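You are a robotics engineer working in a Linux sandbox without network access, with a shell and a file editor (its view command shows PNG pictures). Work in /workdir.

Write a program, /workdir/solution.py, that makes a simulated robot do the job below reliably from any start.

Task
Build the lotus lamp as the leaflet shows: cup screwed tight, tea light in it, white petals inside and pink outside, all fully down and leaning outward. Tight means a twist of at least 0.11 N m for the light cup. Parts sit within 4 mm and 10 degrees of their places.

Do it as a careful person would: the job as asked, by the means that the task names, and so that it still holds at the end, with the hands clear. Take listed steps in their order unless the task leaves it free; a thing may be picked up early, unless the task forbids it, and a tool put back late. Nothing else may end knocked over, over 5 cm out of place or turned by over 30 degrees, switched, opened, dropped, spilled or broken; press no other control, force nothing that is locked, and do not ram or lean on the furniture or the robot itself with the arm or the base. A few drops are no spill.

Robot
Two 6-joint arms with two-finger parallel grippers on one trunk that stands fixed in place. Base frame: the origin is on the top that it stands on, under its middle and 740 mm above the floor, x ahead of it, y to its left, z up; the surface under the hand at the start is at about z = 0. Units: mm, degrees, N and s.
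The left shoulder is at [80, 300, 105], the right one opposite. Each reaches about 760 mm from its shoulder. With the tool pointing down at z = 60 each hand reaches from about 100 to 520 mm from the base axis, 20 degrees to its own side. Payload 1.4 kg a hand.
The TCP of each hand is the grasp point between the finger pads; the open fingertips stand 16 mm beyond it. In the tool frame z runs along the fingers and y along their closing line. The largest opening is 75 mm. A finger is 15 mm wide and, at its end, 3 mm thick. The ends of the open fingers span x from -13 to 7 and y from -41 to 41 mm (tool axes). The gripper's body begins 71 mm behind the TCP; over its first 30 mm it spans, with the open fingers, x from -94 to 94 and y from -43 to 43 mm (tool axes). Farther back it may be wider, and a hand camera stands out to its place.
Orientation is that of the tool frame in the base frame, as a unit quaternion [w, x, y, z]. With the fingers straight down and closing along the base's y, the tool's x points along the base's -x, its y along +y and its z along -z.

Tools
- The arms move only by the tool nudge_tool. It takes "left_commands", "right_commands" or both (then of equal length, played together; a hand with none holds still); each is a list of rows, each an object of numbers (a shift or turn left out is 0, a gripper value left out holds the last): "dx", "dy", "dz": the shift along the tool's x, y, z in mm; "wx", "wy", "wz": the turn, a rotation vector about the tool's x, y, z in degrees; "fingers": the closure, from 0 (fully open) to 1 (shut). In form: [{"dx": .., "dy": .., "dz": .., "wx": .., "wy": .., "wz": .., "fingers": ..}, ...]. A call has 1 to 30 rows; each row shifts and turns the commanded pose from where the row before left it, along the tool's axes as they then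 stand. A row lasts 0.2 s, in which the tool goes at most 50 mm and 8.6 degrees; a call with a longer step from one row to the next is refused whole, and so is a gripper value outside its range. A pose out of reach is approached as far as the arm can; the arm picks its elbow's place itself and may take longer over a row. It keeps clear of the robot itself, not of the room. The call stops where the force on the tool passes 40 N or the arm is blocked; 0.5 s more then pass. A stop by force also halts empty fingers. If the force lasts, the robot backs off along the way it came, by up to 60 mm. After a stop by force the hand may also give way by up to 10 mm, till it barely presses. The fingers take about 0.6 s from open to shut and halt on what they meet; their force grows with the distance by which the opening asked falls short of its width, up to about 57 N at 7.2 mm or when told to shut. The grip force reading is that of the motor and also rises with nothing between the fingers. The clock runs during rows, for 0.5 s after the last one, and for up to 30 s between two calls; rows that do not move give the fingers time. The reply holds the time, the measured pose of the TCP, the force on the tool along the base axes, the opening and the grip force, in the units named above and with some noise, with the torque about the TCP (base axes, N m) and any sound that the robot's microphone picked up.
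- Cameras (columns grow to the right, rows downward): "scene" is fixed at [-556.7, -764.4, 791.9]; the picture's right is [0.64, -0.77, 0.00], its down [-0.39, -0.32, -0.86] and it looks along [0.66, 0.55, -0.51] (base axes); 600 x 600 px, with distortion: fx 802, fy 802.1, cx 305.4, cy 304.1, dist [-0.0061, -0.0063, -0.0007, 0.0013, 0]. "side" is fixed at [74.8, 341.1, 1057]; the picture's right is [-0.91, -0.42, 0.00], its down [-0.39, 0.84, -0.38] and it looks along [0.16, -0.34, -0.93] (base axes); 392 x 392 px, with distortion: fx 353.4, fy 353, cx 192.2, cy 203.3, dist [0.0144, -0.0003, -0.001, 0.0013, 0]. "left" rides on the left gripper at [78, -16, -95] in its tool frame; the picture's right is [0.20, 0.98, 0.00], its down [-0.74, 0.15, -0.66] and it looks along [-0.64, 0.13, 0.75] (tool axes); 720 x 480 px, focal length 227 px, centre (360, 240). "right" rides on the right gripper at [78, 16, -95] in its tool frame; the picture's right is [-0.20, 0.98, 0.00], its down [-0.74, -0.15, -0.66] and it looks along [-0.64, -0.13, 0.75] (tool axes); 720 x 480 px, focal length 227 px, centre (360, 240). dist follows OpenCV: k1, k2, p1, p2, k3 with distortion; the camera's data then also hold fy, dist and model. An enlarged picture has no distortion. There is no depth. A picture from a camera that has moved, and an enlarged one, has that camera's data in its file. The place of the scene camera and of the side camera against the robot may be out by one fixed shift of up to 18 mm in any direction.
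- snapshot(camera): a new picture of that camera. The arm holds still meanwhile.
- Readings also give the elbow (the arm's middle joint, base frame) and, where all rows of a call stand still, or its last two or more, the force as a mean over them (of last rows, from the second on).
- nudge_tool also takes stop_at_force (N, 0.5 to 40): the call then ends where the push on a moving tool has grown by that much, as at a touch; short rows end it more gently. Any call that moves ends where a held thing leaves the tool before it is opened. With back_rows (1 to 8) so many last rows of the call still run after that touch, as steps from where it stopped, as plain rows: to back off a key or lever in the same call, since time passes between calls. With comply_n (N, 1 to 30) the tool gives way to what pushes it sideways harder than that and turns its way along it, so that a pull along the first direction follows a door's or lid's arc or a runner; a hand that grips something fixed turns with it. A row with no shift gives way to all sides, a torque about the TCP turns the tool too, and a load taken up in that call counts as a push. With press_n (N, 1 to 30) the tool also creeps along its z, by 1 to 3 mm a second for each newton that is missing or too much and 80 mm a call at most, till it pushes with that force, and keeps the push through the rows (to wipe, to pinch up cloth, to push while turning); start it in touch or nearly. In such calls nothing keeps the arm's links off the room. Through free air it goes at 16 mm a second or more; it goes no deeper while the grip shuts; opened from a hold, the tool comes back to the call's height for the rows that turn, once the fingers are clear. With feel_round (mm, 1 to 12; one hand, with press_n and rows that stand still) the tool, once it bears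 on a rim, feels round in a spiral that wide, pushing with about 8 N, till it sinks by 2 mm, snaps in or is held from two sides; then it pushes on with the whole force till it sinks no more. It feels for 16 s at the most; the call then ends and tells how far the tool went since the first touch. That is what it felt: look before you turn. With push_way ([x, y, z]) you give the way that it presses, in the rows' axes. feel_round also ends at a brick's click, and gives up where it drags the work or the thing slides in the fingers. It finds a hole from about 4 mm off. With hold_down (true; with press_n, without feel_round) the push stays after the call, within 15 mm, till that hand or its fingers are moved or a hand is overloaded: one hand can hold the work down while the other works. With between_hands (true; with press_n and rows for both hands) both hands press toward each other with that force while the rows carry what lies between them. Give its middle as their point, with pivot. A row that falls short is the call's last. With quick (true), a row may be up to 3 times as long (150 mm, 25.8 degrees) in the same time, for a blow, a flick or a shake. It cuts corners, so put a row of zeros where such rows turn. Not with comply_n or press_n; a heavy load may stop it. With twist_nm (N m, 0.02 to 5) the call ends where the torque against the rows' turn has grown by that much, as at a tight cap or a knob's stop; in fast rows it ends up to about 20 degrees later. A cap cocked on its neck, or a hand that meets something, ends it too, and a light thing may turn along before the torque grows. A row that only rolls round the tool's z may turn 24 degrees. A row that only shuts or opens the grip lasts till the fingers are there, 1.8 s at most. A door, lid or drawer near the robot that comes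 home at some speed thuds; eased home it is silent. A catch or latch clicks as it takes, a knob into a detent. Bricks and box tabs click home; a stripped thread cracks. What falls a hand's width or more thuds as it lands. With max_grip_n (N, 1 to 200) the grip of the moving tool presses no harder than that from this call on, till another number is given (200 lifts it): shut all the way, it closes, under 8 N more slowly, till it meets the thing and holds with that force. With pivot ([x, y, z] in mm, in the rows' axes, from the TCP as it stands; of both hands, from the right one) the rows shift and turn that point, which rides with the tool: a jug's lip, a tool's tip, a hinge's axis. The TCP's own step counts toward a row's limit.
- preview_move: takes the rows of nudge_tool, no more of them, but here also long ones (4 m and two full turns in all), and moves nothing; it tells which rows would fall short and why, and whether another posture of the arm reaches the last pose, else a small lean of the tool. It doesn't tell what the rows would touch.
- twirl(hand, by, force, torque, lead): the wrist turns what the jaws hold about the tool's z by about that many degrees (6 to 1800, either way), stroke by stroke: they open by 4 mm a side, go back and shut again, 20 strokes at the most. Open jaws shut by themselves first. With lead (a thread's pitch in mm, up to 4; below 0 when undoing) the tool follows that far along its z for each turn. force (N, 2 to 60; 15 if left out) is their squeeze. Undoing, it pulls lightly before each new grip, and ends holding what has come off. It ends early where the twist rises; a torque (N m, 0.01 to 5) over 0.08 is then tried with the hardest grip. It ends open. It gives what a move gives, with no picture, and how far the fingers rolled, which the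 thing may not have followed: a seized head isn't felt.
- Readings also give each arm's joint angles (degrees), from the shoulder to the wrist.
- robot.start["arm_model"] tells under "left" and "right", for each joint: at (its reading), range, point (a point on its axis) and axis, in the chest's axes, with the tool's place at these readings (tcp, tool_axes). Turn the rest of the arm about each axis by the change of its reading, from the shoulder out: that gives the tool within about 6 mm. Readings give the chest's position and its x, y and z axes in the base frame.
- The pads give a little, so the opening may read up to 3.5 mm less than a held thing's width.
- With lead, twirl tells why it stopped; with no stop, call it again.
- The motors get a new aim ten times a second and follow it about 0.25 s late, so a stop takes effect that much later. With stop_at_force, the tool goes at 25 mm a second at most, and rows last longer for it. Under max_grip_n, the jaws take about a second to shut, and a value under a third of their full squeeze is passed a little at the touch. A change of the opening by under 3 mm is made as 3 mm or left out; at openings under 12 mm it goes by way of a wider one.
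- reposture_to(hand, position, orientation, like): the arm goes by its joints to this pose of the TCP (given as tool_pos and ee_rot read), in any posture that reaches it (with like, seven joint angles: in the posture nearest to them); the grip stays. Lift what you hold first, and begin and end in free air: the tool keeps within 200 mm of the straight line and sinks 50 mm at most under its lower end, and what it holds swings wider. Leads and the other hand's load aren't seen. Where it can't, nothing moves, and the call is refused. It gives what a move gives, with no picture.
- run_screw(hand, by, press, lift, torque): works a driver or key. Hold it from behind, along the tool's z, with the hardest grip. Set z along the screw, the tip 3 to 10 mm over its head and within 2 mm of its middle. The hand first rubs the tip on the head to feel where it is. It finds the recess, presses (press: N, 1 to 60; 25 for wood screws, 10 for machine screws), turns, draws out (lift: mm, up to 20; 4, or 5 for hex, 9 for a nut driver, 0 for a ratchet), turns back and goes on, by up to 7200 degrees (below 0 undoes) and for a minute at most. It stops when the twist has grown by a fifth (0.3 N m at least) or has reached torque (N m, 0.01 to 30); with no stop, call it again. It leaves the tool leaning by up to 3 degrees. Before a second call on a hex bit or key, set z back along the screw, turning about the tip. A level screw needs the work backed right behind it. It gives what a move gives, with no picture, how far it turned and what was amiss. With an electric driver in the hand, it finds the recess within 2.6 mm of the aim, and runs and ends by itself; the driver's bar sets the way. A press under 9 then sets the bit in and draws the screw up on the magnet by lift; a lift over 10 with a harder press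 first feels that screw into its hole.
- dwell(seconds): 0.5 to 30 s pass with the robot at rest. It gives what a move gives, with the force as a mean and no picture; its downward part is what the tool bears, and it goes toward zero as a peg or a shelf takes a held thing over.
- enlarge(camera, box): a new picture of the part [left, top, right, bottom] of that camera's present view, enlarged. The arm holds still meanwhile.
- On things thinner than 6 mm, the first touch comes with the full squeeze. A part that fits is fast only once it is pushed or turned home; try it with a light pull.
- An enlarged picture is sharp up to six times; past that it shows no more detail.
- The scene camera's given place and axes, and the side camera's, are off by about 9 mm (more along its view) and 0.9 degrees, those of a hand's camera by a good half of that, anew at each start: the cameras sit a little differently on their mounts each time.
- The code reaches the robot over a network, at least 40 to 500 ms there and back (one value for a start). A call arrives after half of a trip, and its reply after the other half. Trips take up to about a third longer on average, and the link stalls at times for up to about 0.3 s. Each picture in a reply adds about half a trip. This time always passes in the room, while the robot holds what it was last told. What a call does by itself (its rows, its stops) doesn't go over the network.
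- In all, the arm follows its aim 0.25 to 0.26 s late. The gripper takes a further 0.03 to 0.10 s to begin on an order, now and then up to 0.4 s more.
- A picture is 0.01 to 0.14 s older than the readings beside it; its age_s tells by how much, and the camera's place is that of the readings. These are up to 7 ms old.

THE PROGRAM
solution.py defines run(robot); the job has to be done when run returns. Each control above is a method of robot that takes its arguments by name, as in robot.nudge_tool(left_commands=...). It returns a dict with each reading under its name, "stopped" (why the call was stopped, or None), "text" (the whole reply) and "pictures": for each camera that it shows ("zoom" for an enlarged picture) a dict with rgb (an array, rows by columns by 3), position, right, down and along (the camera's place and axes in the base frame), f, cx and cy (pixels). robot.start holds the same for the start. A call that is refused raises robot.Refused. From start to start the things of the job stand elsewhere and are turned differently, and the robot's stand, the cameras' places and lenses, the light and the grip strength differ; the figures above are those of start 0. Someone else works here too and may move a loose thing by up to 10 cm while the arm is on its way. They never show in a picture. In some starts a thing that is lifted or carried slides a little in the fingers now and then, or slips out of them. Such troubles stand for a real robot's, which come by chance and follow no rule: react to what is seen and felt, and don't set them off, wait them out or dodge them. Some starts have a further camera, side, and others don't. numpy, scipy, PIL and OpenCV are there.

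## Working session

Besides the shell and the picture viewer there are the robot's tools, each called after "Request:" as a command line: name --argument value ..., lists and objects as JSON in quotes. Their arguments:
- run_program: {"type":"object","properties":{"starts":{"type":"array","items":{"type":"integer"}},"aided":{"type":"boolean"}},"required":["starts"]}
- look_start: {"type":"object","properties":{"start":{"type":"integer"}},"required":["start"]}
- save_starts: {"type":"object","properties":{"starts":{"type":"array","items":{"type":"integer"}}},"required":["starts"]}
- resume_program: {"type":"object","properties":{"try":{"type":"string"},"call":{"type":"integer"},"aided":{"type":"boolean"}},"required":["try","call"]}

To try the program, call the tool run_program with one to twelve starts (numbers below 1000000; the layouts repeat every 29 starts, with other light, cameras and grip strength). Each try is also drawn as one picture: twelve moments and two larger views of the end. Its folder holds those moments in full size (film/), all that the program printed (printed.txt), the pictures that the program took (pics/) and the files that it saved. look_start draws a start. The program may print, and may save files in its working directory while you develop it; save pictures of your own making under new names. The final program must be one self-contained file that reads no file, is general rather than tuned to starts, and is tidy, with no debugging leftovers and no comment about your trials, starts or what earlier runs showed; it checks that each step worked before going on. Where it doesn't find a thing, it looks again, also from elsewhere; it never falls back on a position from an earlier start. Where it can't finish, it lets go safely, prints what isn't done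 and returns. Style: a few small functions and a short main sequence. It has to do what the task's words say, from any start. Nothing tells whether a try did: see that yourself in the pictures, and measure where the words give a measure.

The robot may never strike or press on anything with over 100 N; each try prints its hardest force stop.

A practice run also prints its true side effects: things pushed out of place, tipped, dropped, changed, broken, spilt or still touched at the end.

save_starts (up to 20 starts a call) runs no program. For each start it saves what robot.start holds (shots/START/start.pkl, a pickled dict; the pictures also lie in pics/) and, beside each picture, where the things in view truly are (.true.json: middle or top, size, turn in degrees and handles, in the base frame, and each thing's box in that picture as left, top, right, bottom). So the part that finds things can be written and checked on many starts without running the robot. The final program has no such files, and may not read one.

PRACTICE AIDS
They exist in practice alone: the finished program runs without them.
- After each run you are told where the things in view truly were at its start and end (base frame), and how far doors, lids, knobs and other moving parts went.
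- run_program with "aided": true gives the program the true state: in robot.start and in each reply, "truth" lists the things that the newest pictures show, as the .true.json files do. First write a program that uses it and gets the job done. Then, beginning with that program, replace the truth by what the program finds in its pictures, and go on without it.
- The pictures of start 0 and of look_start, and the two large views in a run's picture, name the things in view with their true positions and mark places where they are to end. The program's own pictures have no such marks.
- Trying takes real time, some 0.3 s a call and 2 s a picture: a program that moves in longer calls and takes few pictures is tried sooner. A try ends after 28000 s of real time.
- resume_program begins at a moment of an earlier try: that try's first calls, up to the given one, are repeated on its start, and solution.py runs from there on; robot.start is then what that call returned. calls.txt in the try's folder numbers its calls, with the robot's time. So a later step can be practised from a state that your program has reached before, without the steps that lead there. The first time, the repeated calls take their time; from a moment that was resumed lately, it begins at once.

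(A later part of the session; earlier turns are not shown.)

View /workdir/dev/plan.png

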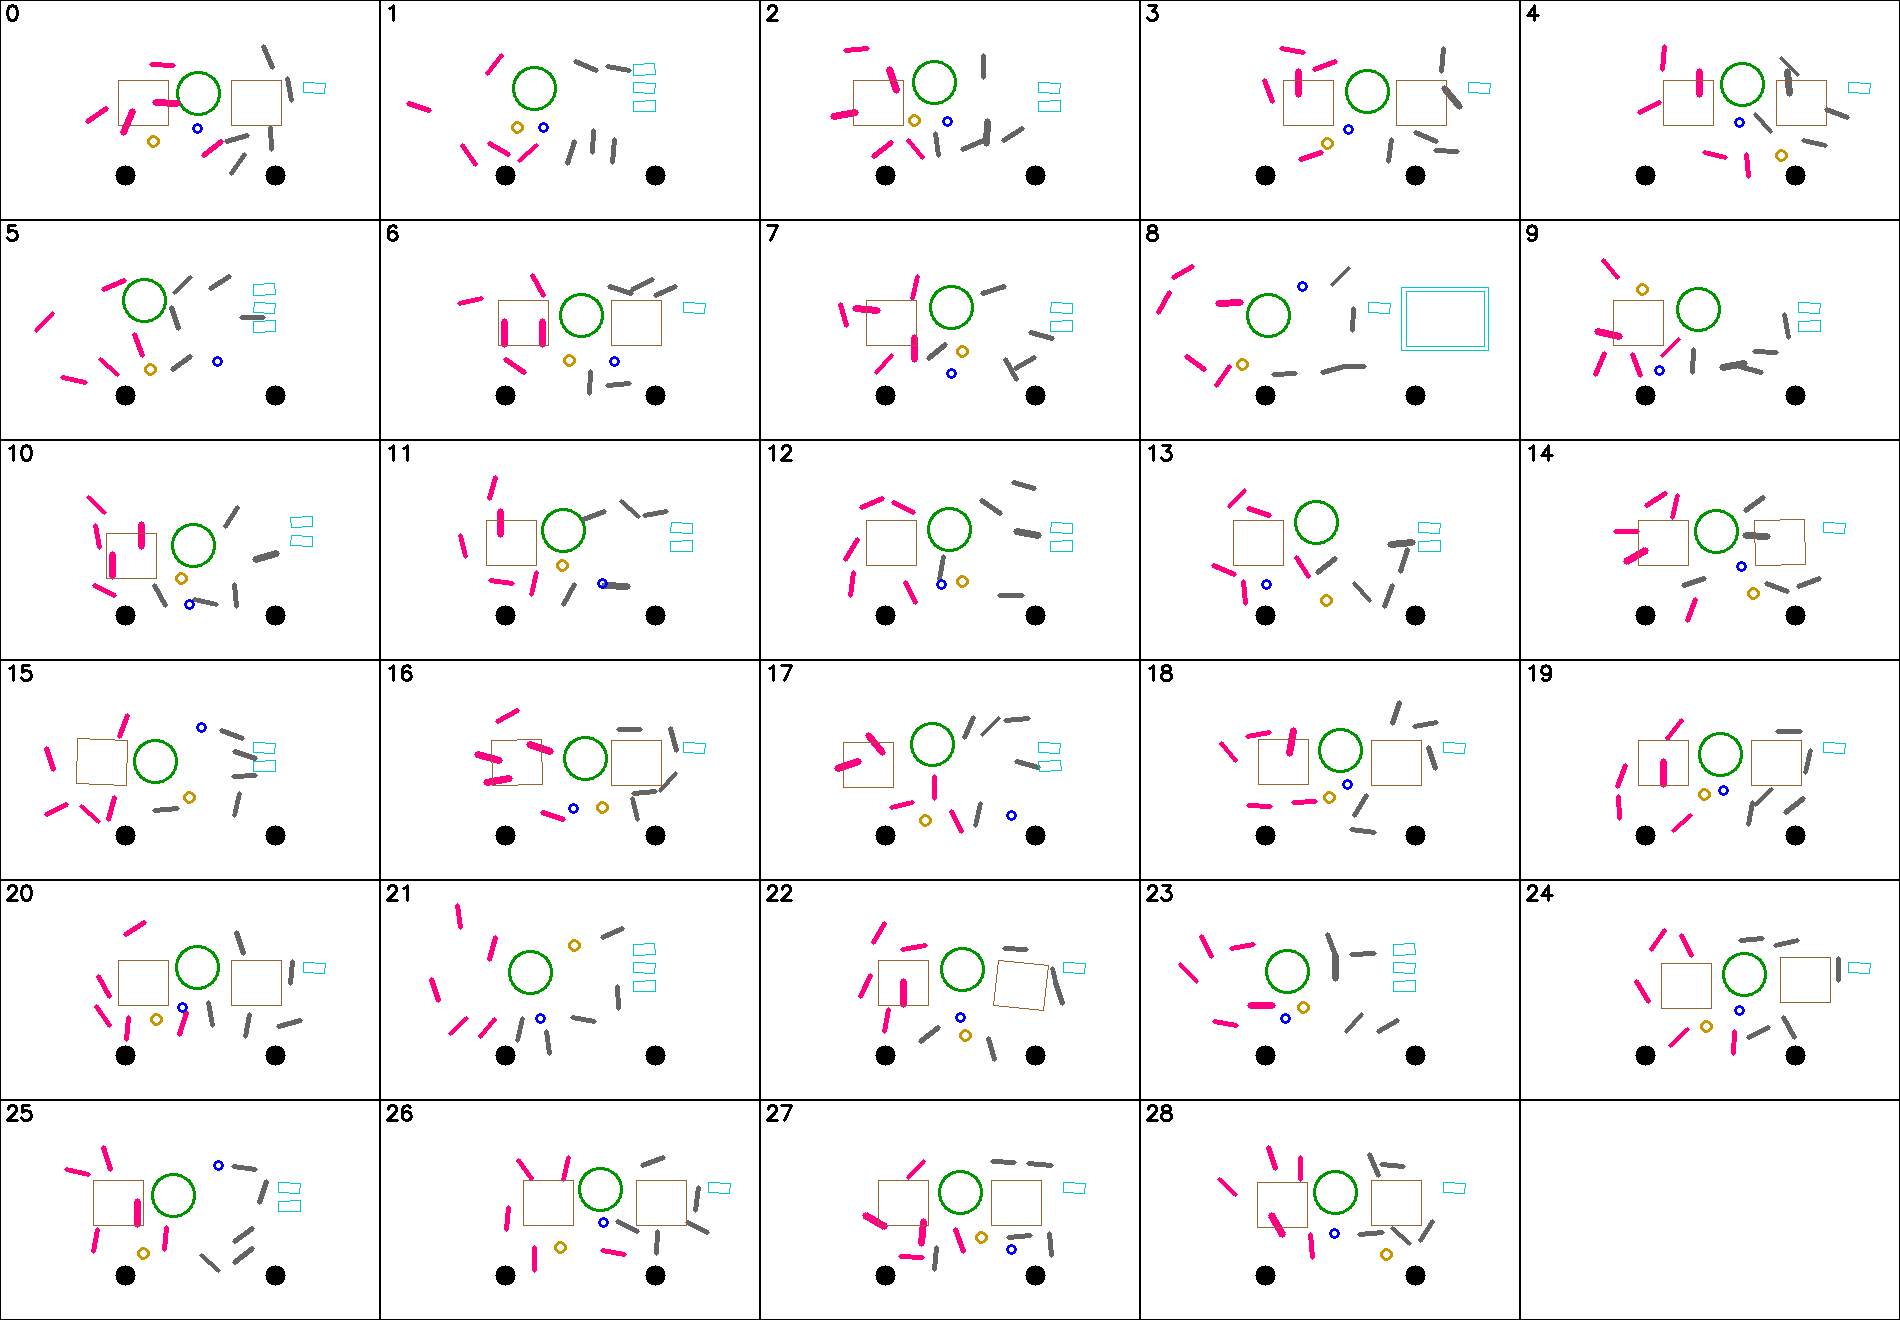

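```bash
cd /workdir; cat > solution.py <<'E'
import numpy as np, pickle, os, sys, time
def run(robot):
    print(os.getcwd(), sys.version, os.cpu_count())
    print([a for a in dir(robot) if not a.startswith('_')])
    for t in robot.start.get('truth',[]): print(t)
    for box in ([340,0,600,260],[330,190,450,310],[230,180,330,280],[160,220,260,320],[310,370,410,470],[200,270,300,370],[170,100,270,200]):
        r=robot.enlarge(camera='scene',box=box)
    print(r['text']); print({k:v for k,v in r['pictures']['zoom'].items() if k!='rgb'}, r['pictures']['zoom']['rgb'].shape)
    r=robot.enlarge(camera='left',box=[0,0,360,240])
    print(r['text']); print({k:v for k,v in r['pictures']['zoom'].items() if k!='rgb'}, r['pictures']['zoom']['rgb'].shape)
    r=robot.enlarge(camera='left',box=[0,0,720,480])
    print({k:v for k,v in r['pictures']['zoom'].items() if k!='rgb'}, r['pictures']['zoom']['rgb'].shape)
    r=robot.nudge_tool(left_commands=[dict(dz=-30)])
    print(r['text']); print(r.keys(), r['pictures'].keys())
    r=robot.snapshot(camera='left')
    print(r['text']); print(r.keys(), r['pictures'].keys())
    r=robot.preview_move(left_commands=[dict(dz=-30),dict(dx=-400),dict(wz=200)])
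    print(r['text']); print(r.keys())
    r=robot.dwell(seconds=0.5)
    print(r['text']); print(r.keys(), r.get('truth'))
E
```

```text
(no output)
```

Request:
run_program --starts '[2]' --aided true

```text
start 2: the program ran to its end; ended at 3 s after 13 calls; force stops 0; side effects: none; picture: runs/004_start2/film.png
truly, at the start (base frame, mm): lotus base middle [429.0, 104.0, 32.0], turned -88.0 degrees; lotus petal middle [303.0, 463.0, 17.0], turned -170.0 degrees; lotus petal middle [161.0, 311.0, 4.0], turned 38.0 degrees; lotus petal middle [441.0, 268.0, 22.0], turned 108.0 degrees; lotus petal middle [561.0, 413.0, 4.0], turned -175.0 degrees; lotus petal middle [164.0, 179.0, 4.0], turned 128.0 degrees; lotus petal middle [183.0, 92.0, 11.0], turned -84.0 degrees; lotus petal middle [495.0, -92.0, 4.0], turned -90.0 degrees; lotus petal middle [229.0, -107.0, 20.0], turned -93.0 degrees; lotus petal middle [223.0, -213.0, 11.0], turned 31.0 degrees; lotus petal middle [181.0, -52.0, 11.0], turned 24.0 degrees; battery tea light middle [276.0, 52.0, 23.0], turned -148.0 degrees; light cup middle [280.0, 183.0, 14.0], turned -96.0 degrees; petal rack middle [347.0, 325.0, 14.0], turned -90.0 degrees; tail feather middle [407.0, -357.0, 10.0], turned -2.0 degrees; tail feather middle [335.0, -357.0, 10.0], turned 1.0 degrees
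truly, at the end (base frame, mm): lotus base middle [429.0, 104.0, 32.0], turned -88.0 degrees; lotus petal middle [303.0, 463.0, 17.0], turned -170.0 degrees; lotus petal middle [161.0, 311.0, 4.0], turned 38.0 degrees; lotus petal middle [441.0, 268.0, 22.0], turned 108.0 degrees; lotus petal middle [561.0, 413.0, 4.0], turned -175.0 degrees; lotus petal middle [164.0, 179.0, 4.0], turned 128.0 degrees; lotus petal middle [183.0, 92.0, 11.0], turned -84.0 degrees; lotus petal middle [495.0, -92.0, 4.0], turned -90.0 degrees; lotus petal middle [229.0, -107.0, 20.0], turned -93.0 degrees; lotus petal middle [223.0, -213.0, 11.0], turned 31.0 degrees; lotus petal middle [181.0, -52.0, 11.0], turned 24.0 degrees; battery tea light middle [276.0, 52.0, 23.0], turned -148.0 degrees; light cup middle [280.0, 183.0, 14.0], turned -96.0 degrees; tail feather middle [407.0, -357.0, 10.0], turned -2.0 degrees; tail feather middle [335.0, -357.0, 10.0], turned 1.0 degrees; petal rack middle [347.0, 325.0, 14.0], turned -90.0 degrees
finger_force', 'left_joint angles', 'left_elbow', 'right_tool_pos', 'right_ee_rot', 'right_contact_force', 'right_mean force', 'right_moment', 'right_width', 'right_finger_force', 'right_joint angles', 'right_elbow', 'chest position', 'chest axes', 'truth', 'pictures']) [{'name': 'lotus base', 'centre': [429.0, 104.0, 32.0], 'size': [172.0, 172.0, 64.0], 'yaw': -88.0, 'tilt': 0, 'foot_top_z': [0.0, 64.0]}, {'name': 'lotus petal', 'centre': [303.0, 463.0, 17.0], 'size': [55.0, 57.0, 82.0], 'yaw': -170.0, 'tilt': 40, 'foot_top_z': [-32.0, 67.0]}, {'name': 'lotus petal', 'centre': [161.0, 311.0, 4.0], 'size': [55.0, 57.0, 82.0], 'yaw': 38.0, 'tilt': 57, 'foot_top_z': [-43.0, 50.0]}, {'name': 'lotus petal', 'centre': [441.0, 268.0, 22.0], 'size': [55.0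, 57.0, 82.0], 'yaw': 108.0, 'tilt': 34, 'foot_top_z': [-29.0, 73.0]}, {'name': 'lotus petal', 'centre': [561.0, 413.0, 4.0], 'size': [55.0, 57.0, 82.0], 'yaw': -175.0, 'tilt': 57, 'foot_top_z': [-43.0, 50.0]}, {'name': 'lotus petal', 'centre': [164.0, 179.0, 4.0], 'size': [55.0, 57.0, 82.0], 'yaw': 128.0, 'tilt': 57, 'foot_top_z': [-43.0, 50.0]}, {'name': 'lotus petal', 'centre': [183.0, 92.0, 11.0], 'size': [46.0, 29.0, 91.0], 'yaw': -84.0, 'tilt': 101, 'foot_top_z': [-12.0, 34.0]}, {'name': 'lotus petal', 'centre': [495.0, -92.0, 4.0], 'size': [46.0, 29.0, 91.0], 'yaw': -90.0, 'tilt': 76, 'foot_top_z': [-21.0, 29.0]}, {'name': 'lotus petal', 'centre': [229.0, -107.0, 20.0], 'size': [46.0, 29.0, 91.0], 'yaw': -93.0, 'tilt': 56, 'foot_top_z': [-18.0, 57.0]}, {'name': 'lotus petal', 'centre': [223.0, -213.0, 11.0], 'size': [46.0, 29.0, 91.0], 'yaw': 31.0, 'tilt': 101, 'foot_top_z': [-12.0, 34.0]}, {'name': 'lotus petal', 'centre': [181.0, -52.0, 11.0], 'size': [46.0, 29.0, 91.0], 'yaw': 24.0, 'tilt': 101, 'foot_top_z': [-12.0, 34.0]}, {'name': 'battery tea light', 'centre': [276.0, 52.0, 23.0], 'size': [38.0, 38.0, 45.0], 'yaw': -148.0, 'tilt': 0, 'foot_top_z': [0.0, 45.0]}, {'name': 'light cup', 'centre': [280.0, 183.0, 14.0], 'size': [46.0, 44.0, 28.0], 'yaw': -96.0, 'tilt': 0, 'foot_top_z': [0.0, 28.0]}, {'name': 'tail feather', 'centre': [407.0, -357.0, 10.0], 'size': [41.0, 87.0, 20.0], 'yaw': -2.0, 'tilt': 0, 'foot_top_z': [0.0, 20.0]}, {'name': 'tail feather', 'centre': [335.0, -357.0, 10.0], 'size': [41.0, 87.0, 20.0], 'yaw': 1.0, 'tilt': 0, 'foot_top_z': [0.0, 20.0]}, {'name': 'petal rack', 'centre': [347.0, 325.0, 14.0], 'size': [200.0, 180.0, 27.0], 'yaw': -90.0, 'tilt': 0, 'foot_top_z': [0.0, 27.0]}]
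```

```bash
cd /workdir; ls -R runs/004_start2 | head -70; cat runs/004_start2/calls.txt; grep -v "^{'name" runs/004_start2/printed.txt | cut -c1-600 | grep -v -E "^(right_|chest)" 
```

```text
runs/004_start2:
calls.txt
film
film.png
pics
printed.txt
solution.py

runs/004_start2/film:
00_0s.png
01_0s.png
02_0s.png
03_0s.png
04_0s.png
05_0s.png
06_3s.png
07_3s.png
08_3s.png
09_3s.png
10_3s.png
11_3s.png

runs/004_start2/pics:
000_left.json
000_left.png
000_right.json
000_right.png
000_scene.json
000_scene.png
000_side.json
000_side.png
001_zoom.json
001_zoom.png
002_zoom.json
002_zoom.png
003_zoom.json
003_zoom.png
004_zoom.json
004_zoom.png
005_zoom.json
005_zoom.png
006_zoom.json
006_zoom.png
007_zoom.json
007_zoom.png
008_zoom.json
008_zoom.png
009_zoom.json
009_zoom.png
011_left.json
011_left.png
1 0.1 s enlarge
2 0.1 s enlarge
3 0.2 s enlarge
4 0.3 s enlarge
5 0.3 s enlarge
6 0.4 s enlarge
7 0.5 s enlarge
8 0.6 s enlarge
9 0.7 s enlarge
10 1.4 s nudge_tool
11 1.5 s snapshot
12 1.6 s preview_move
13 2.6 s dwell
/workdir/runs/004_start2 3.13.15 (main, Aug  5 2026, 12:25:43) [GCC 15.3.0] 2
['Refused', 'start']
5.98 times; it has an f, cx and cy of its own
{'position': array([ -57.1, -338.2,  882.9]), 'right': array([ 0.8061, -0.5918,  0.    ]), 'down': array([-0.5066, -0.69  , -0.517 ]), 'along': array([ 0.3059,  0.4167, -0.856 ]), 'f': 3948.0, 'cx': 811.7, 'cy': 1222.3, 'age_s': 0.033} (600, 600, 3)
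2.00 times; it has an f, cx and cy of its own
{'position': array([319.5, 281.7, 225.1]), 'right': array([-0.206 ,  0.9786, -0.0077]), 'down': array([0.7343, 0.1598, 0.6597]), 'along': array([ 0.6467,  0.1303, -0.7514]), 'f': 454.4, 'cx': 720.0, 'cy': 480.0, 'age_s': 0.023} (480, 720, 3)
{'position': array([319.5, 281.7, 225.1]), 'right': array([-0.206 ,  0.9786, -0.0077]), 'down': array([0.7343, 0.1598, 0.6597]), 'along': array([ 0.6467,  0.1303, -0.7514]), 'f': 227.2, 'cx': 360.0, 'cy': 240.0, 'age_s': 0.037} (480, 720, 3)
time: 1.4
left_tool_pos: [399.1, 298.1, 154.8]
left_ee_rot: [0.005, -0.003, 1.0, -0.003]
left_contact_force: [-2.6, -1.7, -0.5]
left_moment: [0.04, -0.01, 0.02]
left_width: 74.9
left_finger_force: 0.1
left_joint angles: [0.1, 25.5, 0.0, 66.3, 87.6, 89.7, 0.5]
left_elbow: [194.0, 300.0, 343.0]
left hand out of reach, approached as far as the arm can: row 1 (row 1: joint 4 at its end (1 is at the shoulder); short by 5.0 mm and 0.0 degrees)
left joints allow a turn about the tool's z of: [120.0, -120.0]
dict_keys(['stopped', 'text', 'time', 'left_tool_pos', 'left_ee_rot', 'left_contact_force', 'left_moment', 'left_width', 'left_finger_force', 'left_joint angles', 'left_elbow', 'left hand out of reach, approached as far as the arm can', 'right_tool_pos', 'right_ee_rot', 'right_contact_force', 'right_moment', 'right_width', 'right_finger_force', 'right_joint angles', 'right_elbow', "left joints allow a turn about the tool's z of", 'chest position', 'chest axes', 'truth', 'pictures']) dict_keys([])
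taken
dict_keys(['stopped', 'text', 'taken', 'truth', 'pictures']) dict_keys(['left'])
left hand would fall short: row 1, 2, 3 (row 1: joint 4 at its end (1 is at the shoulder); short by 29.0 mm and 0.0 degrees; no clear posture reaches the last pose from here)
dict_keys(['stopped', 'text', 'left hand would fall short', 'truth', 'pictures'])
time: 2.6
left_tool_pos: [399.2, 298.1, 154.8]
left_ee_rot: [0.005, -0.003, 1.0, -0.003]
left_contact_force: [-3.1, -0.7, -1.6]
left_mean force: [-2.83, -0.17, -2.25]
left_moment: [0.04, -0.01, 0.05]
left_width: 74.9
left_finger_force: 0.1
left_joint angles: [0.1, 25.5, 0.0, 66.3, 87.6, 89.7, 0.5]
left_elbow: [194.0, 300.0, 343.0]
dict_keys(['stopped', 'text', 'time', 'left_tool_pos', 'left_ee_rot', 'left_contact_force', 'left_mean force', 'left_moment', 'left_width', 'left_finger_force', 'left_joint angles', 'left_elbow', 'right_tool_pos', 'right_ee_rot', 'right_contact_force', 'right_mean force', 'right_moment', 'right_width', 'right_finger_force', 'right_joint angles', 'right_elbow', 'chest position', 'chest axes', 'truth', 'pictures']) [{'name': 'lotus base', 'centre': [429.0, 104.0, 32.0], 'size': [172.0, 172.0, 64.0], 'yaw': -88.0, 'tilt': 0, 'foot_top_z': [0.0, 64.0]}, {'name': 'lotus petal', 'centre': [303.0, 46
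```

```bash
cd /workdir; cat > dev/mk.py <<'E'
import sys,cv2,numpy as np
# mk.py out cols width files...
out,cols,w=sys.argv[1],int(sys.argv[2]),int(sys.argv[3])
ims=[]
for f in sys.argv[4:]:
    im=cv2.imread(f); im=cv2.resize(im,(w,int(im.shape[0]*w/im.shape[1])),interpolation=cv2.INTER_AREA)
    cv2.putText(im,f.split('/')[-1][:-4],(4,14),0,.5,(0,255,255),1)
    ims.append(im)
h=max(i.shape[0] for i in ims)
ims=[np.pad(i,((0,h-i.shape[0]),(0,0),(0,0))) for i in ims]
while len(ims)%cols: ims.append(np.zeros_like(ims[0]))
cv2.imwrite(out,np.vstack([np.hstack(ims[i:i+cols]) for i in range(0,len(ims),cols)]))
E
python3 dev/mk.py dev/v.png 3 600 runs/004_start2/pics/00[1-6]_zoom.png
```

```text
(no output)
```

View /workdir/dev/v.png

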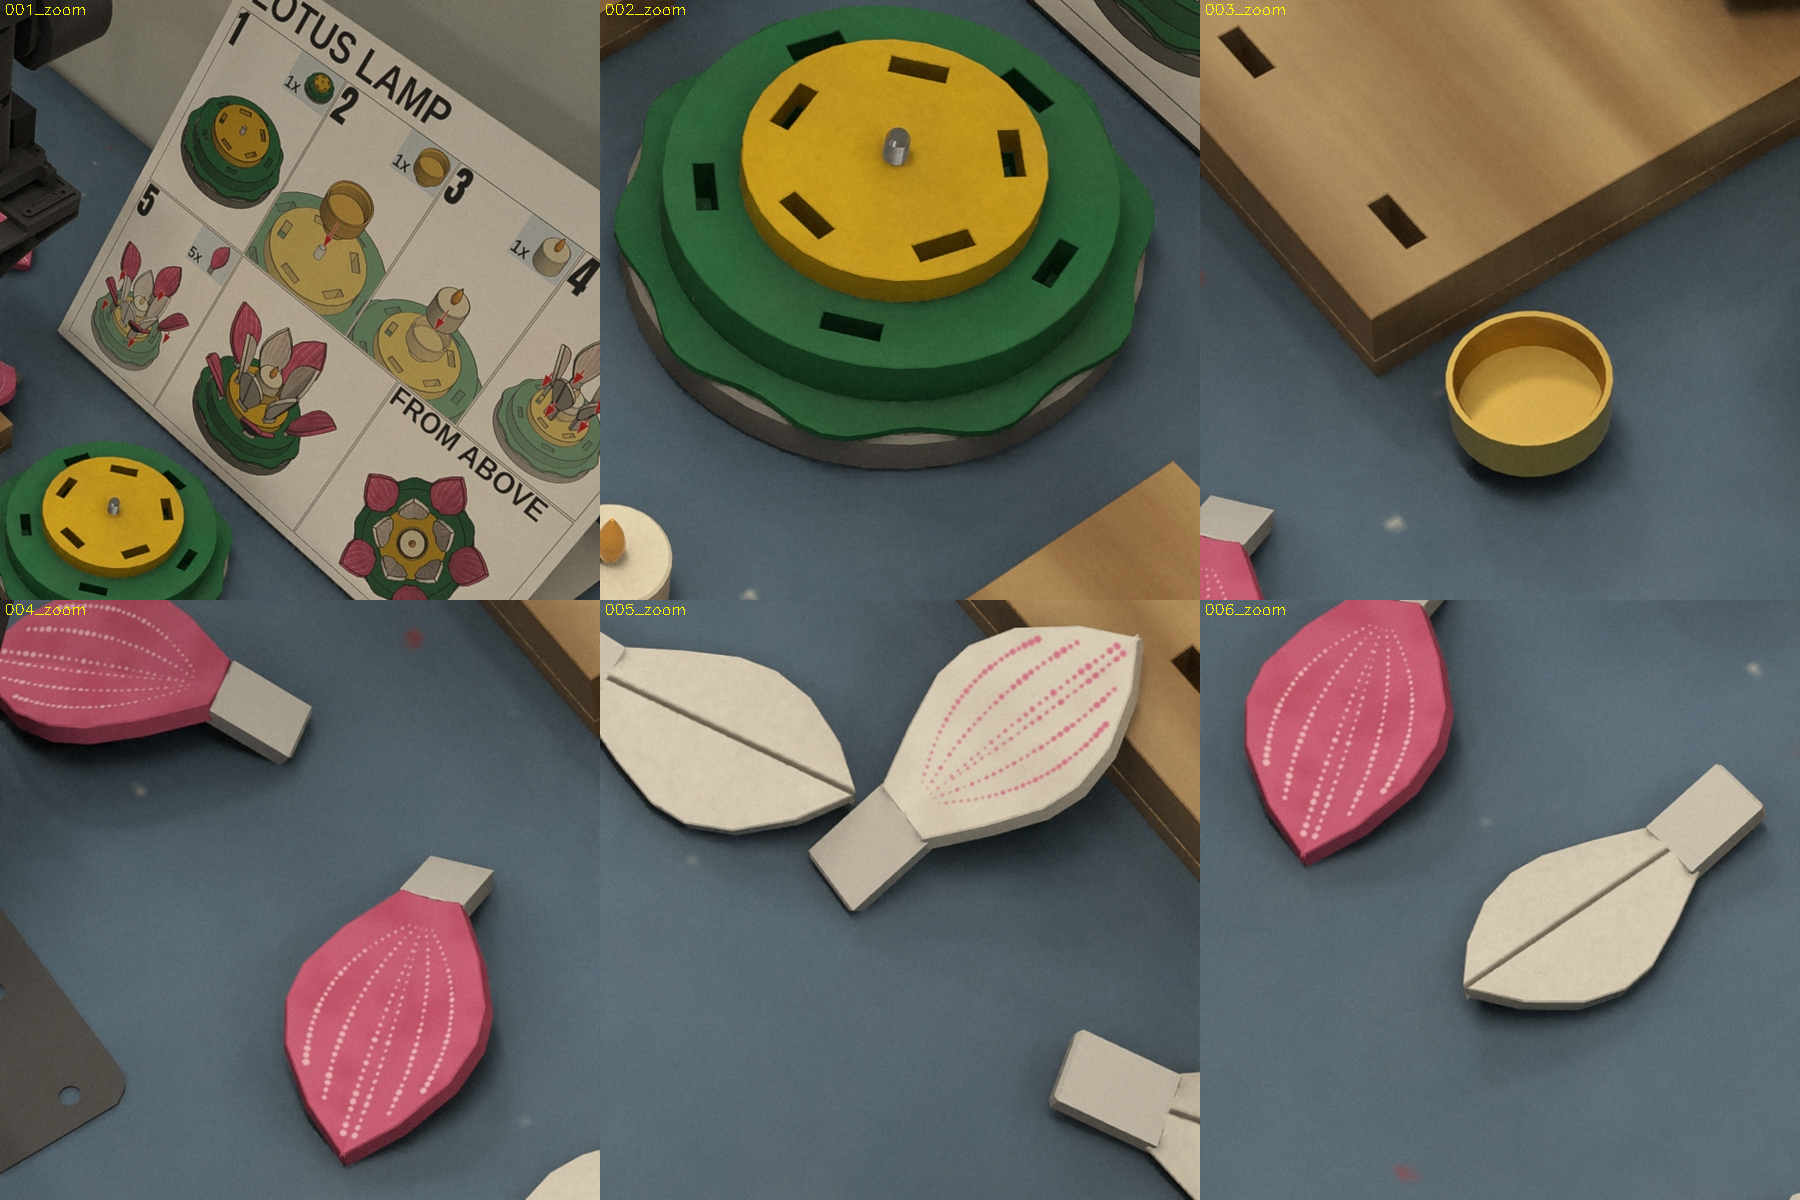

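```bash
cd /workdir; cat > dev/kin.py <<'E'
import numpy as np
from scipy.spatial.transform import Rotation as Rot
SIDE={'left':1,'right':-1}
def rot(v): return Rot.from_rotvec(np.asarray(v,float),degrees=True).as_matrix()
def rotvec(R): return Rot.from_matrix(R).as_rotvec(degrees=True)
def pose(R=np.eye(3),p=(0,0,0)):
    T=np.eye(4); T[:3,:3]=R; T[:3,3]=p; return T
def inv(T): return pose(T[:3,:3].T,-T[:3,:3].T@T[:3,3])
def quat(R): x,y,z,w=Rot.from_matrix(R).as_quat(); return [w,x,y,z]
def fromquat(q): return Rot.from_quat([*q[1:],q[0]]).as_matrix()
def rx(a): c,s=np.cos(np.radians(a)),np.sin(np.radians(a)); return np.array([[1,0,0],[0,c,-s],[0,s,c]])
def ry(a): c,s=np.cos(np.radians(a)),np.sin(np.radians(a)); return np.array([[c,0,s],[0,1,0],[-s,0,c]])
def rz(a): c,s=np.cos(np.radians(a)),np.sin(np.radians(a)); return np.array([[c,-s,0],[s,c,0],[0,0,1]])
UP,FORE,FOFF,L4,L5,OFF=264.,245.,60.,73.9,166.4,43.8
LO=np.array([-148,-88,2,-88,-88,-118.]); HI=np.array([148,118,175,88,88,118.])
# own joint convention: q1 about +z, q2..q4 about +y, q5 about local x, q6 about local z
def toq(hand,j):
    s=SIDE[hand]
    return np.array([-s*j[0],j[1],j[3],j[4],-s*(j[5]-90),-s*j[6]])
def fromq(hand,q):
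    s=SIDE[hand]
    return [-s*q[0],q[1],0,q[2],q[3],90-s*q[4],-s*q[5]]
def frames(hand,q):
    T=pose(rz(q[0]),(60,300*SIDE[hand],105)); F=[T]
    for M in (pose(ry(q[1]),(20,0,0)),pose(ry(q[2]),(0,0,UP)),pose(ry(q[3]),(-FOFF,0,FORE)),pose(rx(q[4]),(0,0,L4)),pose(rz(q[5])),pose(p=(OFF,0,L5))):
        T=T@M; F.append(T)
    return F
def fk(hand,q): return frames(hand,q)[-1]
def ik(hand,T):
    """batch ik; returns q (...,6) and margin (deg; negative if infeasible)"""
    R=T[...,:3,:3]; z=R[...,2]; x=R[...,0]
    W=T[...,:3,3]-L5*z-OFF*x-np.array([60,300*SIDE[hand],105])
    q1=np.arctan2(W[...,1],W[...,0]); c,s=np.cos(q1),np.sin(q1)
    zr=c*z[...,0]+s*z[...,1]; zl=-s*z[...,0]+c*z[...,1]
    q5=np.arcsin(np.clip(-zl,-1,1))
    ps=np.arctan2(zr,z[...,2])%(2*np.pi)
    r=np.hypot(W[...,0],W[...,1])-20-L4*np.sin(ps); h=W[...,2]-L4*np.cos(ps)
    Lf=np.hypot(FORE,FOFF); d=np.hypot(r,h)
    ce=(d*d-UP*UP-Lf*Lf)/(2*UP*Lf)
    e=np.arccos(np.clip(ce,-1,1))
    q2=np.arctan2(r,h)-np.arctan2(Lf*np.sin(e),UP+Lf*np.cos(e))
    q3=e+np.arctan2(FOFF,FORE)
    q4=ps-q2-q3
    xr=c*x[...,0]+s*x[...,1]; xl=-s*x[...,0]+c*x[...,1]
    a=xr*np.cos(ps)-x[...,2]*np.sin(ps); b=xr*np.sin(ps)+x[...,2]*np.cos(ps)
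    q6=np.arctan2(xl*np.cos(q5)+b*np.sin(q5),a)
    q=np.degrees(np.stack([q1,q2,q3,q4,q5,q6],-1))
    m=np.minimum(np.minimum(q-LO,HI-q).min(-1),(UP+Lf-d)/2)
    return q,m
if __name__=='__main__':
    import pickle
    for s in (0,5,8,6):
        d=pickle.load(open(f'shots/{s}/start.pkl','rb'))
        for h in SIDE:
            q=toq(h,d['arm_model'][h]['at']); T=fk(h,q)
            print(h,T[:3,3].round(1),np.array(d['arm_model'][h]['tcp'])+[0,0,105],d[h+'_tool_pos'],rotvec(T[:3,:3].T@np.array(d['arm_model'][h]['tool_axes']).T).round(2),(ik(h,T)[0]-q).round(3))
    rng=np.random.default_rng(0)
    for i in range(5):
        q=np.array([0,30,70,30,0,0])+rng.uniform(-40,40,6); print((ik('left',fk('left',q))[0]-q).round(4))
E
python3 dev/kin.py
cat > solution.py <<'E'
import numpy as np, pickle, os, sys, time
sys.path.insert(0,'/workdir/dev')
from kin import *
def meas(r,h): return pose(fromquat(r[h+'_ee_rot']),r[h+'_tool_pos'])
def run(robot):
    h='left'
    t0=time.time()
    def go(label,rows,**k):
        r=robot.nudge_tool(left_commands=rows,**k)
        T=meas(r,h); F=fk(h,toq(h,r[h+'_joint angles']))
        print(label,round(time.time()-t0,1),r['time'],r[h+'_tool_pos'],rotvec(T[:3,:3]@ry(180).T).round(2),r[h+'_joint angles'],r[h+'_contact_force'],r[h+'_width'],'fkerr',(F[:3,3]-T[:3,3]).round(1),r['stopped'],[l for l in r['text'].split('\n') if 'reach' in l])
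        return r
    for i in range(3): go('zero',[dict(dx=0)])
    go('down30',[dict(dz=30)])
    for i in range(3): go('zero',[dict(dx=0)])
    for i in range(8): go('x+1',[dict(dx=1)])
    for i in range(8): go('x-1',[dict(dx=-1)])
    for i in range(8): go('y+1',[dict(dy=1)])
    for i in range(8): go('y-1',[dict(dy=-1)])
    for i in range(8): go('z-1',[dict(dz=-1)])
    for i in range(8): go('z+1',[dict(dz=1)])
    go('x-40',[dict(dx=-20)]*2)
    go('x+40',[dict(dx=20)]*2)
    go('y-40',[dict(dy=-20)]*2)
    go('y+40',[dict(dy=20)]*2)
    go('wy',[dict(wy=-8)]*2)
    go('wy',[dict(wy=8)]*2)
    go('wz',[dict(wz=8)]*2)
    go('wz',[dict(wz=-8)]*2)
    go('wx',[dict(wx=8)]*2)
    go('wx',[dict(wx=-8)]*2)
    for f in (.25,.5,.75,.9,1,0): go(f'f{f}',[dict(fingers=f)])
E
```

```text
left [398.3 297.4 132. ] [398.  297.4 132. ] [398.1, 297.3, 131.9] [0.   0.01 0.  ] [ 0.  0.  0. -0.  0.  0.]
right [ 399.7 -297.5  130.9] [ 399.5 -297.5  130.9] [399.4, -297.5, 131.0] [-0.  0.  0.] [-0. -0.  0.  0. -0. -0.]
left [399.6 297.3 124.5] [399.4 297.3 124.5] [399.3, 297.2, 124.4] [-0. -0.  0.] [ 0.  0. -0.  0. -0.  0.]
right [ 397.3 -297.6  131.6] [ 397.1 -297.5  131.7] [397.0, -297.5, 131.8] [-0.  0. -0.] [-0. -0.  0. -0.  0. -0.]
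left [158.8 539.5 133. ] [158.6 539.5 133.1] [158.6, 539.4, 133.0] [ 0.   -0.   -0.01] [ 0.  0.  0.  0. -0.  0.]
right [ 397.9 -297.8  131.5] [ 397.7 -297.8  131.6] [397.6, -297.9, 131.7] [0.   0.01 0.  ] [ 0. -0.  0. -0.  0.  0.]
left [399.7 297.8 112.7] [399.5 297.9 112.7] [399.5, 297.9, 112.6] [-0. -0. -0.] [0. 0. 0. 0. 0. 0.]
right [ 399.8 -297.8  130.8] [ 399.7 -297.8  130.8] [399.5, -297.8, 130.8] [ 0. -0.  0.] [-0.  0. -0.  0. -0. -0.]
[-0. -0.  0. -0. -0.  0.]
[-0.  0. -0.  0.  0.  0.]
[-0.  0. -0.  0.  0.  0.]
[ 0. -0.  0.  0.  0. -0.]
[ 0. -0.  0. -0.  0. -0.]
```

Request:
run_program --starts '[1]'

```text
start 1: the program ran to its end; ended at 59 s after 71 calls; force stops 0; side effects: none; picture: runs/005_start1/film.png
truly, at the start (base frame, mm): lotus base middle [408.0, 181.0, 32.0], turned -87.0 degrees; lotus petal middle [149.0, 207.0, 4.0], turned 42.0 degrees; lotus petal middle [332.0, 644.0, 4.0], turned -17.0 degrees; lotus petal middle [139.0, 443.0, 4.0], turned 124.0 degrees; lotus petal middle [502.0, 342.0, 4.0], turned -128.0 degrees; lotus petal middle [164.0, 323.0, 4.0], turned -31.0 degrees; lotus petal middle [485.0, -154.0, 4.0], turned 169.0 degrees; lotus petal middle [150.0, 37.0, 11.0], turned 71.0 degrees; lotus petal middle [195.0, -51.0, 11.0], turned -92.0 degrees; lotus petal middle [497.0, -25.0, 11.0], turned 157.0 degrees; lotus petal middle [156.0, -134.0, 11.0], turned -94.0 degrees; battery tea light middle [249.0, 147.0, 23.0], turned -146.0 degrees; light cup middle [252.0, 250.0, 14.0], turned -90.0 degrees; tail feather middle [407.0, -257.0, 10.0], turned -2.0 degrees; tail feather middle [335.0, -257.0, 10.0], turned 1.0 degrees; tail feather middle [482.0, -257.0, 10.0], turned 2.0 degrees
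truly, at the end (base frame, mm): lotus base middle [438.0, 187.0, 32.0], turned -87.0 degrees; lotus petal middle [149.0, 207.0, 4.0], turned 42.0 degrees; lotus petal middle [332.0, 644.0, 4.0], turned -17.0 degrees; lotus petal middle [139.0, 443.0, 4.0], turned 124.0 degrees; lotus petal middle [502.0, 342.0, 4.0], turned -128.0 degrees; lotus petal middle [164.0, 323.0, 4.0], turned -31.0 degrees; lotus petal middle [485.0, -154.0, 4.0], turned 169.0 degrees; lotus petal middle [150.0, 37.0, 11.0], turned 71.0 degrees; lotus petal middle [195.0, -51.0, 11.0], turned -92.0 degrees; lotus petal middle [497.0, -25.0, 11.0], turned 157.0 degrees; lotus petal middle [156.0, -134.0, 11.0], turned -94.0 degrees; battery tea light middle [249.0, 147.0, 23.0], turned -146.0 degrees; light cup middle [252.0, 250.0, 14.0], turned -90.0 degrees; tail feather middle [407.0, -257.0, 10.0], turned -2.0 degrees; petal rack middle [366.0, 401.0, 14.0], turned -87.0 degrees; tail feather middle [335.0, -257.0, 10.0], turned 1.0 degrees
4  0.    0.11] [0.2, 24.4, 0.0, 79.7, 75.8, 89.7, 0.3] [1.0, 0.1, 0.3] 74.9 fkerr [ 0.5 -0.1  0.3] None []
x-40 48.9 43.5 [438.2, 297.6, 104.3] [-0.34 -0.23  0.11] [0.2, 34.7, 0.0, 63.9, 81.2, 89.7, 0.3] [-6.9, 0.3, -2.0] 74.9 fkerr [ 0.3 -0.  -0. ] None []
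x+40 50.5 44.5 [398.5, 297.2, 102.2] [-0.34  0.11 -0.  ] [0.3, 24.8, 0.0, 79.5, 75.9, 89.7, 0.3] [4.9, 0.3, 1.6] 74.9 fkerr [-0.2 -0.1 -0.1] None []
y-40 51.4 45.4 [398.2, 255.8, 102.6] [-0.34  0.   -0.11] [6.4, 25.1, 0.0, 78.9, 75.9, 89.6, 6.3] [-3.8, 0.8, -1.0] 74.9 fkerr [0.1 0.2 0.1] None []
y+40 52.2 46.4 [397.8, 298.3, 102.3] [-0.34  0.23  0.46] [0.0, 24.6, 0.0, 79.7, 75.9, 89.7, 0.5] [3.5, -1.0, 1.4] 74.9 fkerr [-0.3  0.4  0.2] None []
wy 53.1 47.4 [397.6, 297.8, 101.9] [ -0.35 -15.87   0.23] [0.2, 9.4, 0.0, 99.0, 55.8, 89.8, 0.4] [3.6, 0.3, 1.5] 74.9 fkerr [0.2 0.1 0. ] None []
wy 53.9 48.3 [397.2, 296.8, 101.8] [-0.23 -0.11  0.11] [0.4, 24.3, 0.0, 80.2, 75.4, 89.8, 0.4] [-3.9, 0.5, -0.9] 74.9 fkerr [ 0.3 -0.   0.2] None []
wz 55.0 49.4 [397.8, 296.6, 101.0] [ -0.23   0.   -15.29] [2.2, 24.3, 0.0, 80.4, 75.3, 89.8, -13.1] [-4.1, 0.9, -1.2] 74.9 fkerr [ 0.5 -0.2  0.1] None []
wz 56.5 50.4 [397.8, 297.0, 102.0] [-0.23 -0.11 -0.23] [0.4, 24.4, 0.0, 80.1, 75.4, 89.8, 0.1] [2.5, -0.5, 1.6] 74.9 fkerr [ 0.1 -0.  -0.2] None []
wx 57.5 51.5 [398.7, 298.4, 102.4] [-15.87  -0.12   0.46] [-6.6, 25.7, 0.0, 79.5, 76.4, 74.1, -6.3] [-5.6, -1.0, -1.6] 74.9 fkerr [ 0.3 -0.4  0.2] None []
wx 58.3 52.5 [397.6, 296.8, 101.4] [-0.69  0.   -0.23] [0.2, 24.5, 0.0, 80.1, 75.4, 89.3, 0.0] [3.8, -0.4, 0.2] 74.9 fkerr [ 0.3 -0.  -0.2] None []
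f0.25 59.4 53.5 [397.0, 296.2, 101.1] [-0.69 -0.11 -0.11] [0.3, 24.2, 0.0, 80.6, 75.1, 89.3, 0.2] [3.3, 0.4, 0.3] 56.0 fkerr [ 0.  -0.2 -0.2] None []
f0.5 60.5 54.5 [397.9, 296.0, 102.8] [-0.46 -0.11  0.11] [0.4, 24.4, 0.0, 79.9, 75.6, 89.5, 0.5] [-3.0, 0.6, -0.5] 38.1 fkerr [-0.  -0.2 -0.1] None []
f0.75 62.0 55.4 [397.3, 296.4, 101.8] [-0.46  0.    0.23] [0.3, 24.4, 0.0, 80.2, 75.4, 89.5, 0.5] [1.7, 0.3, 1.3] 18.9 fkerr [ 0.2 -0.  -0.4] None []
f0.9 62.9 56.4 [397.4, 296.1, 101.2] [-0.46 -0.23  0.11] [0.3, 24.3, 0.0, 80.4, 75.2, 89.5, 0.5] [2.7, -0.1, 1.0] 8.0 fkerr [ 0.1  0.3 -0.1] None []
f1 64.0 57.4 [398.1, 296.4, 102.5] [-0.46 -0.23  0.23] [0.3, 24.4, 0.0, 80.0, 75.4, 89.5, 0.5] [-3.0, 0.2, -0.8] 0.0 fkerr [ 0.2 -0.  -0.3] None []
f0 65.0 58.5 [397.7, 296.5, 102.0] [-0.23 -0.11  0.11] [0.4, 24.3, 0.0, 80.1, 75.4, 89.7, 0.5] [0.5, 1.0, 0.7] 74.6 fkerr [ 0.2 -0.1  0.3] None []
```

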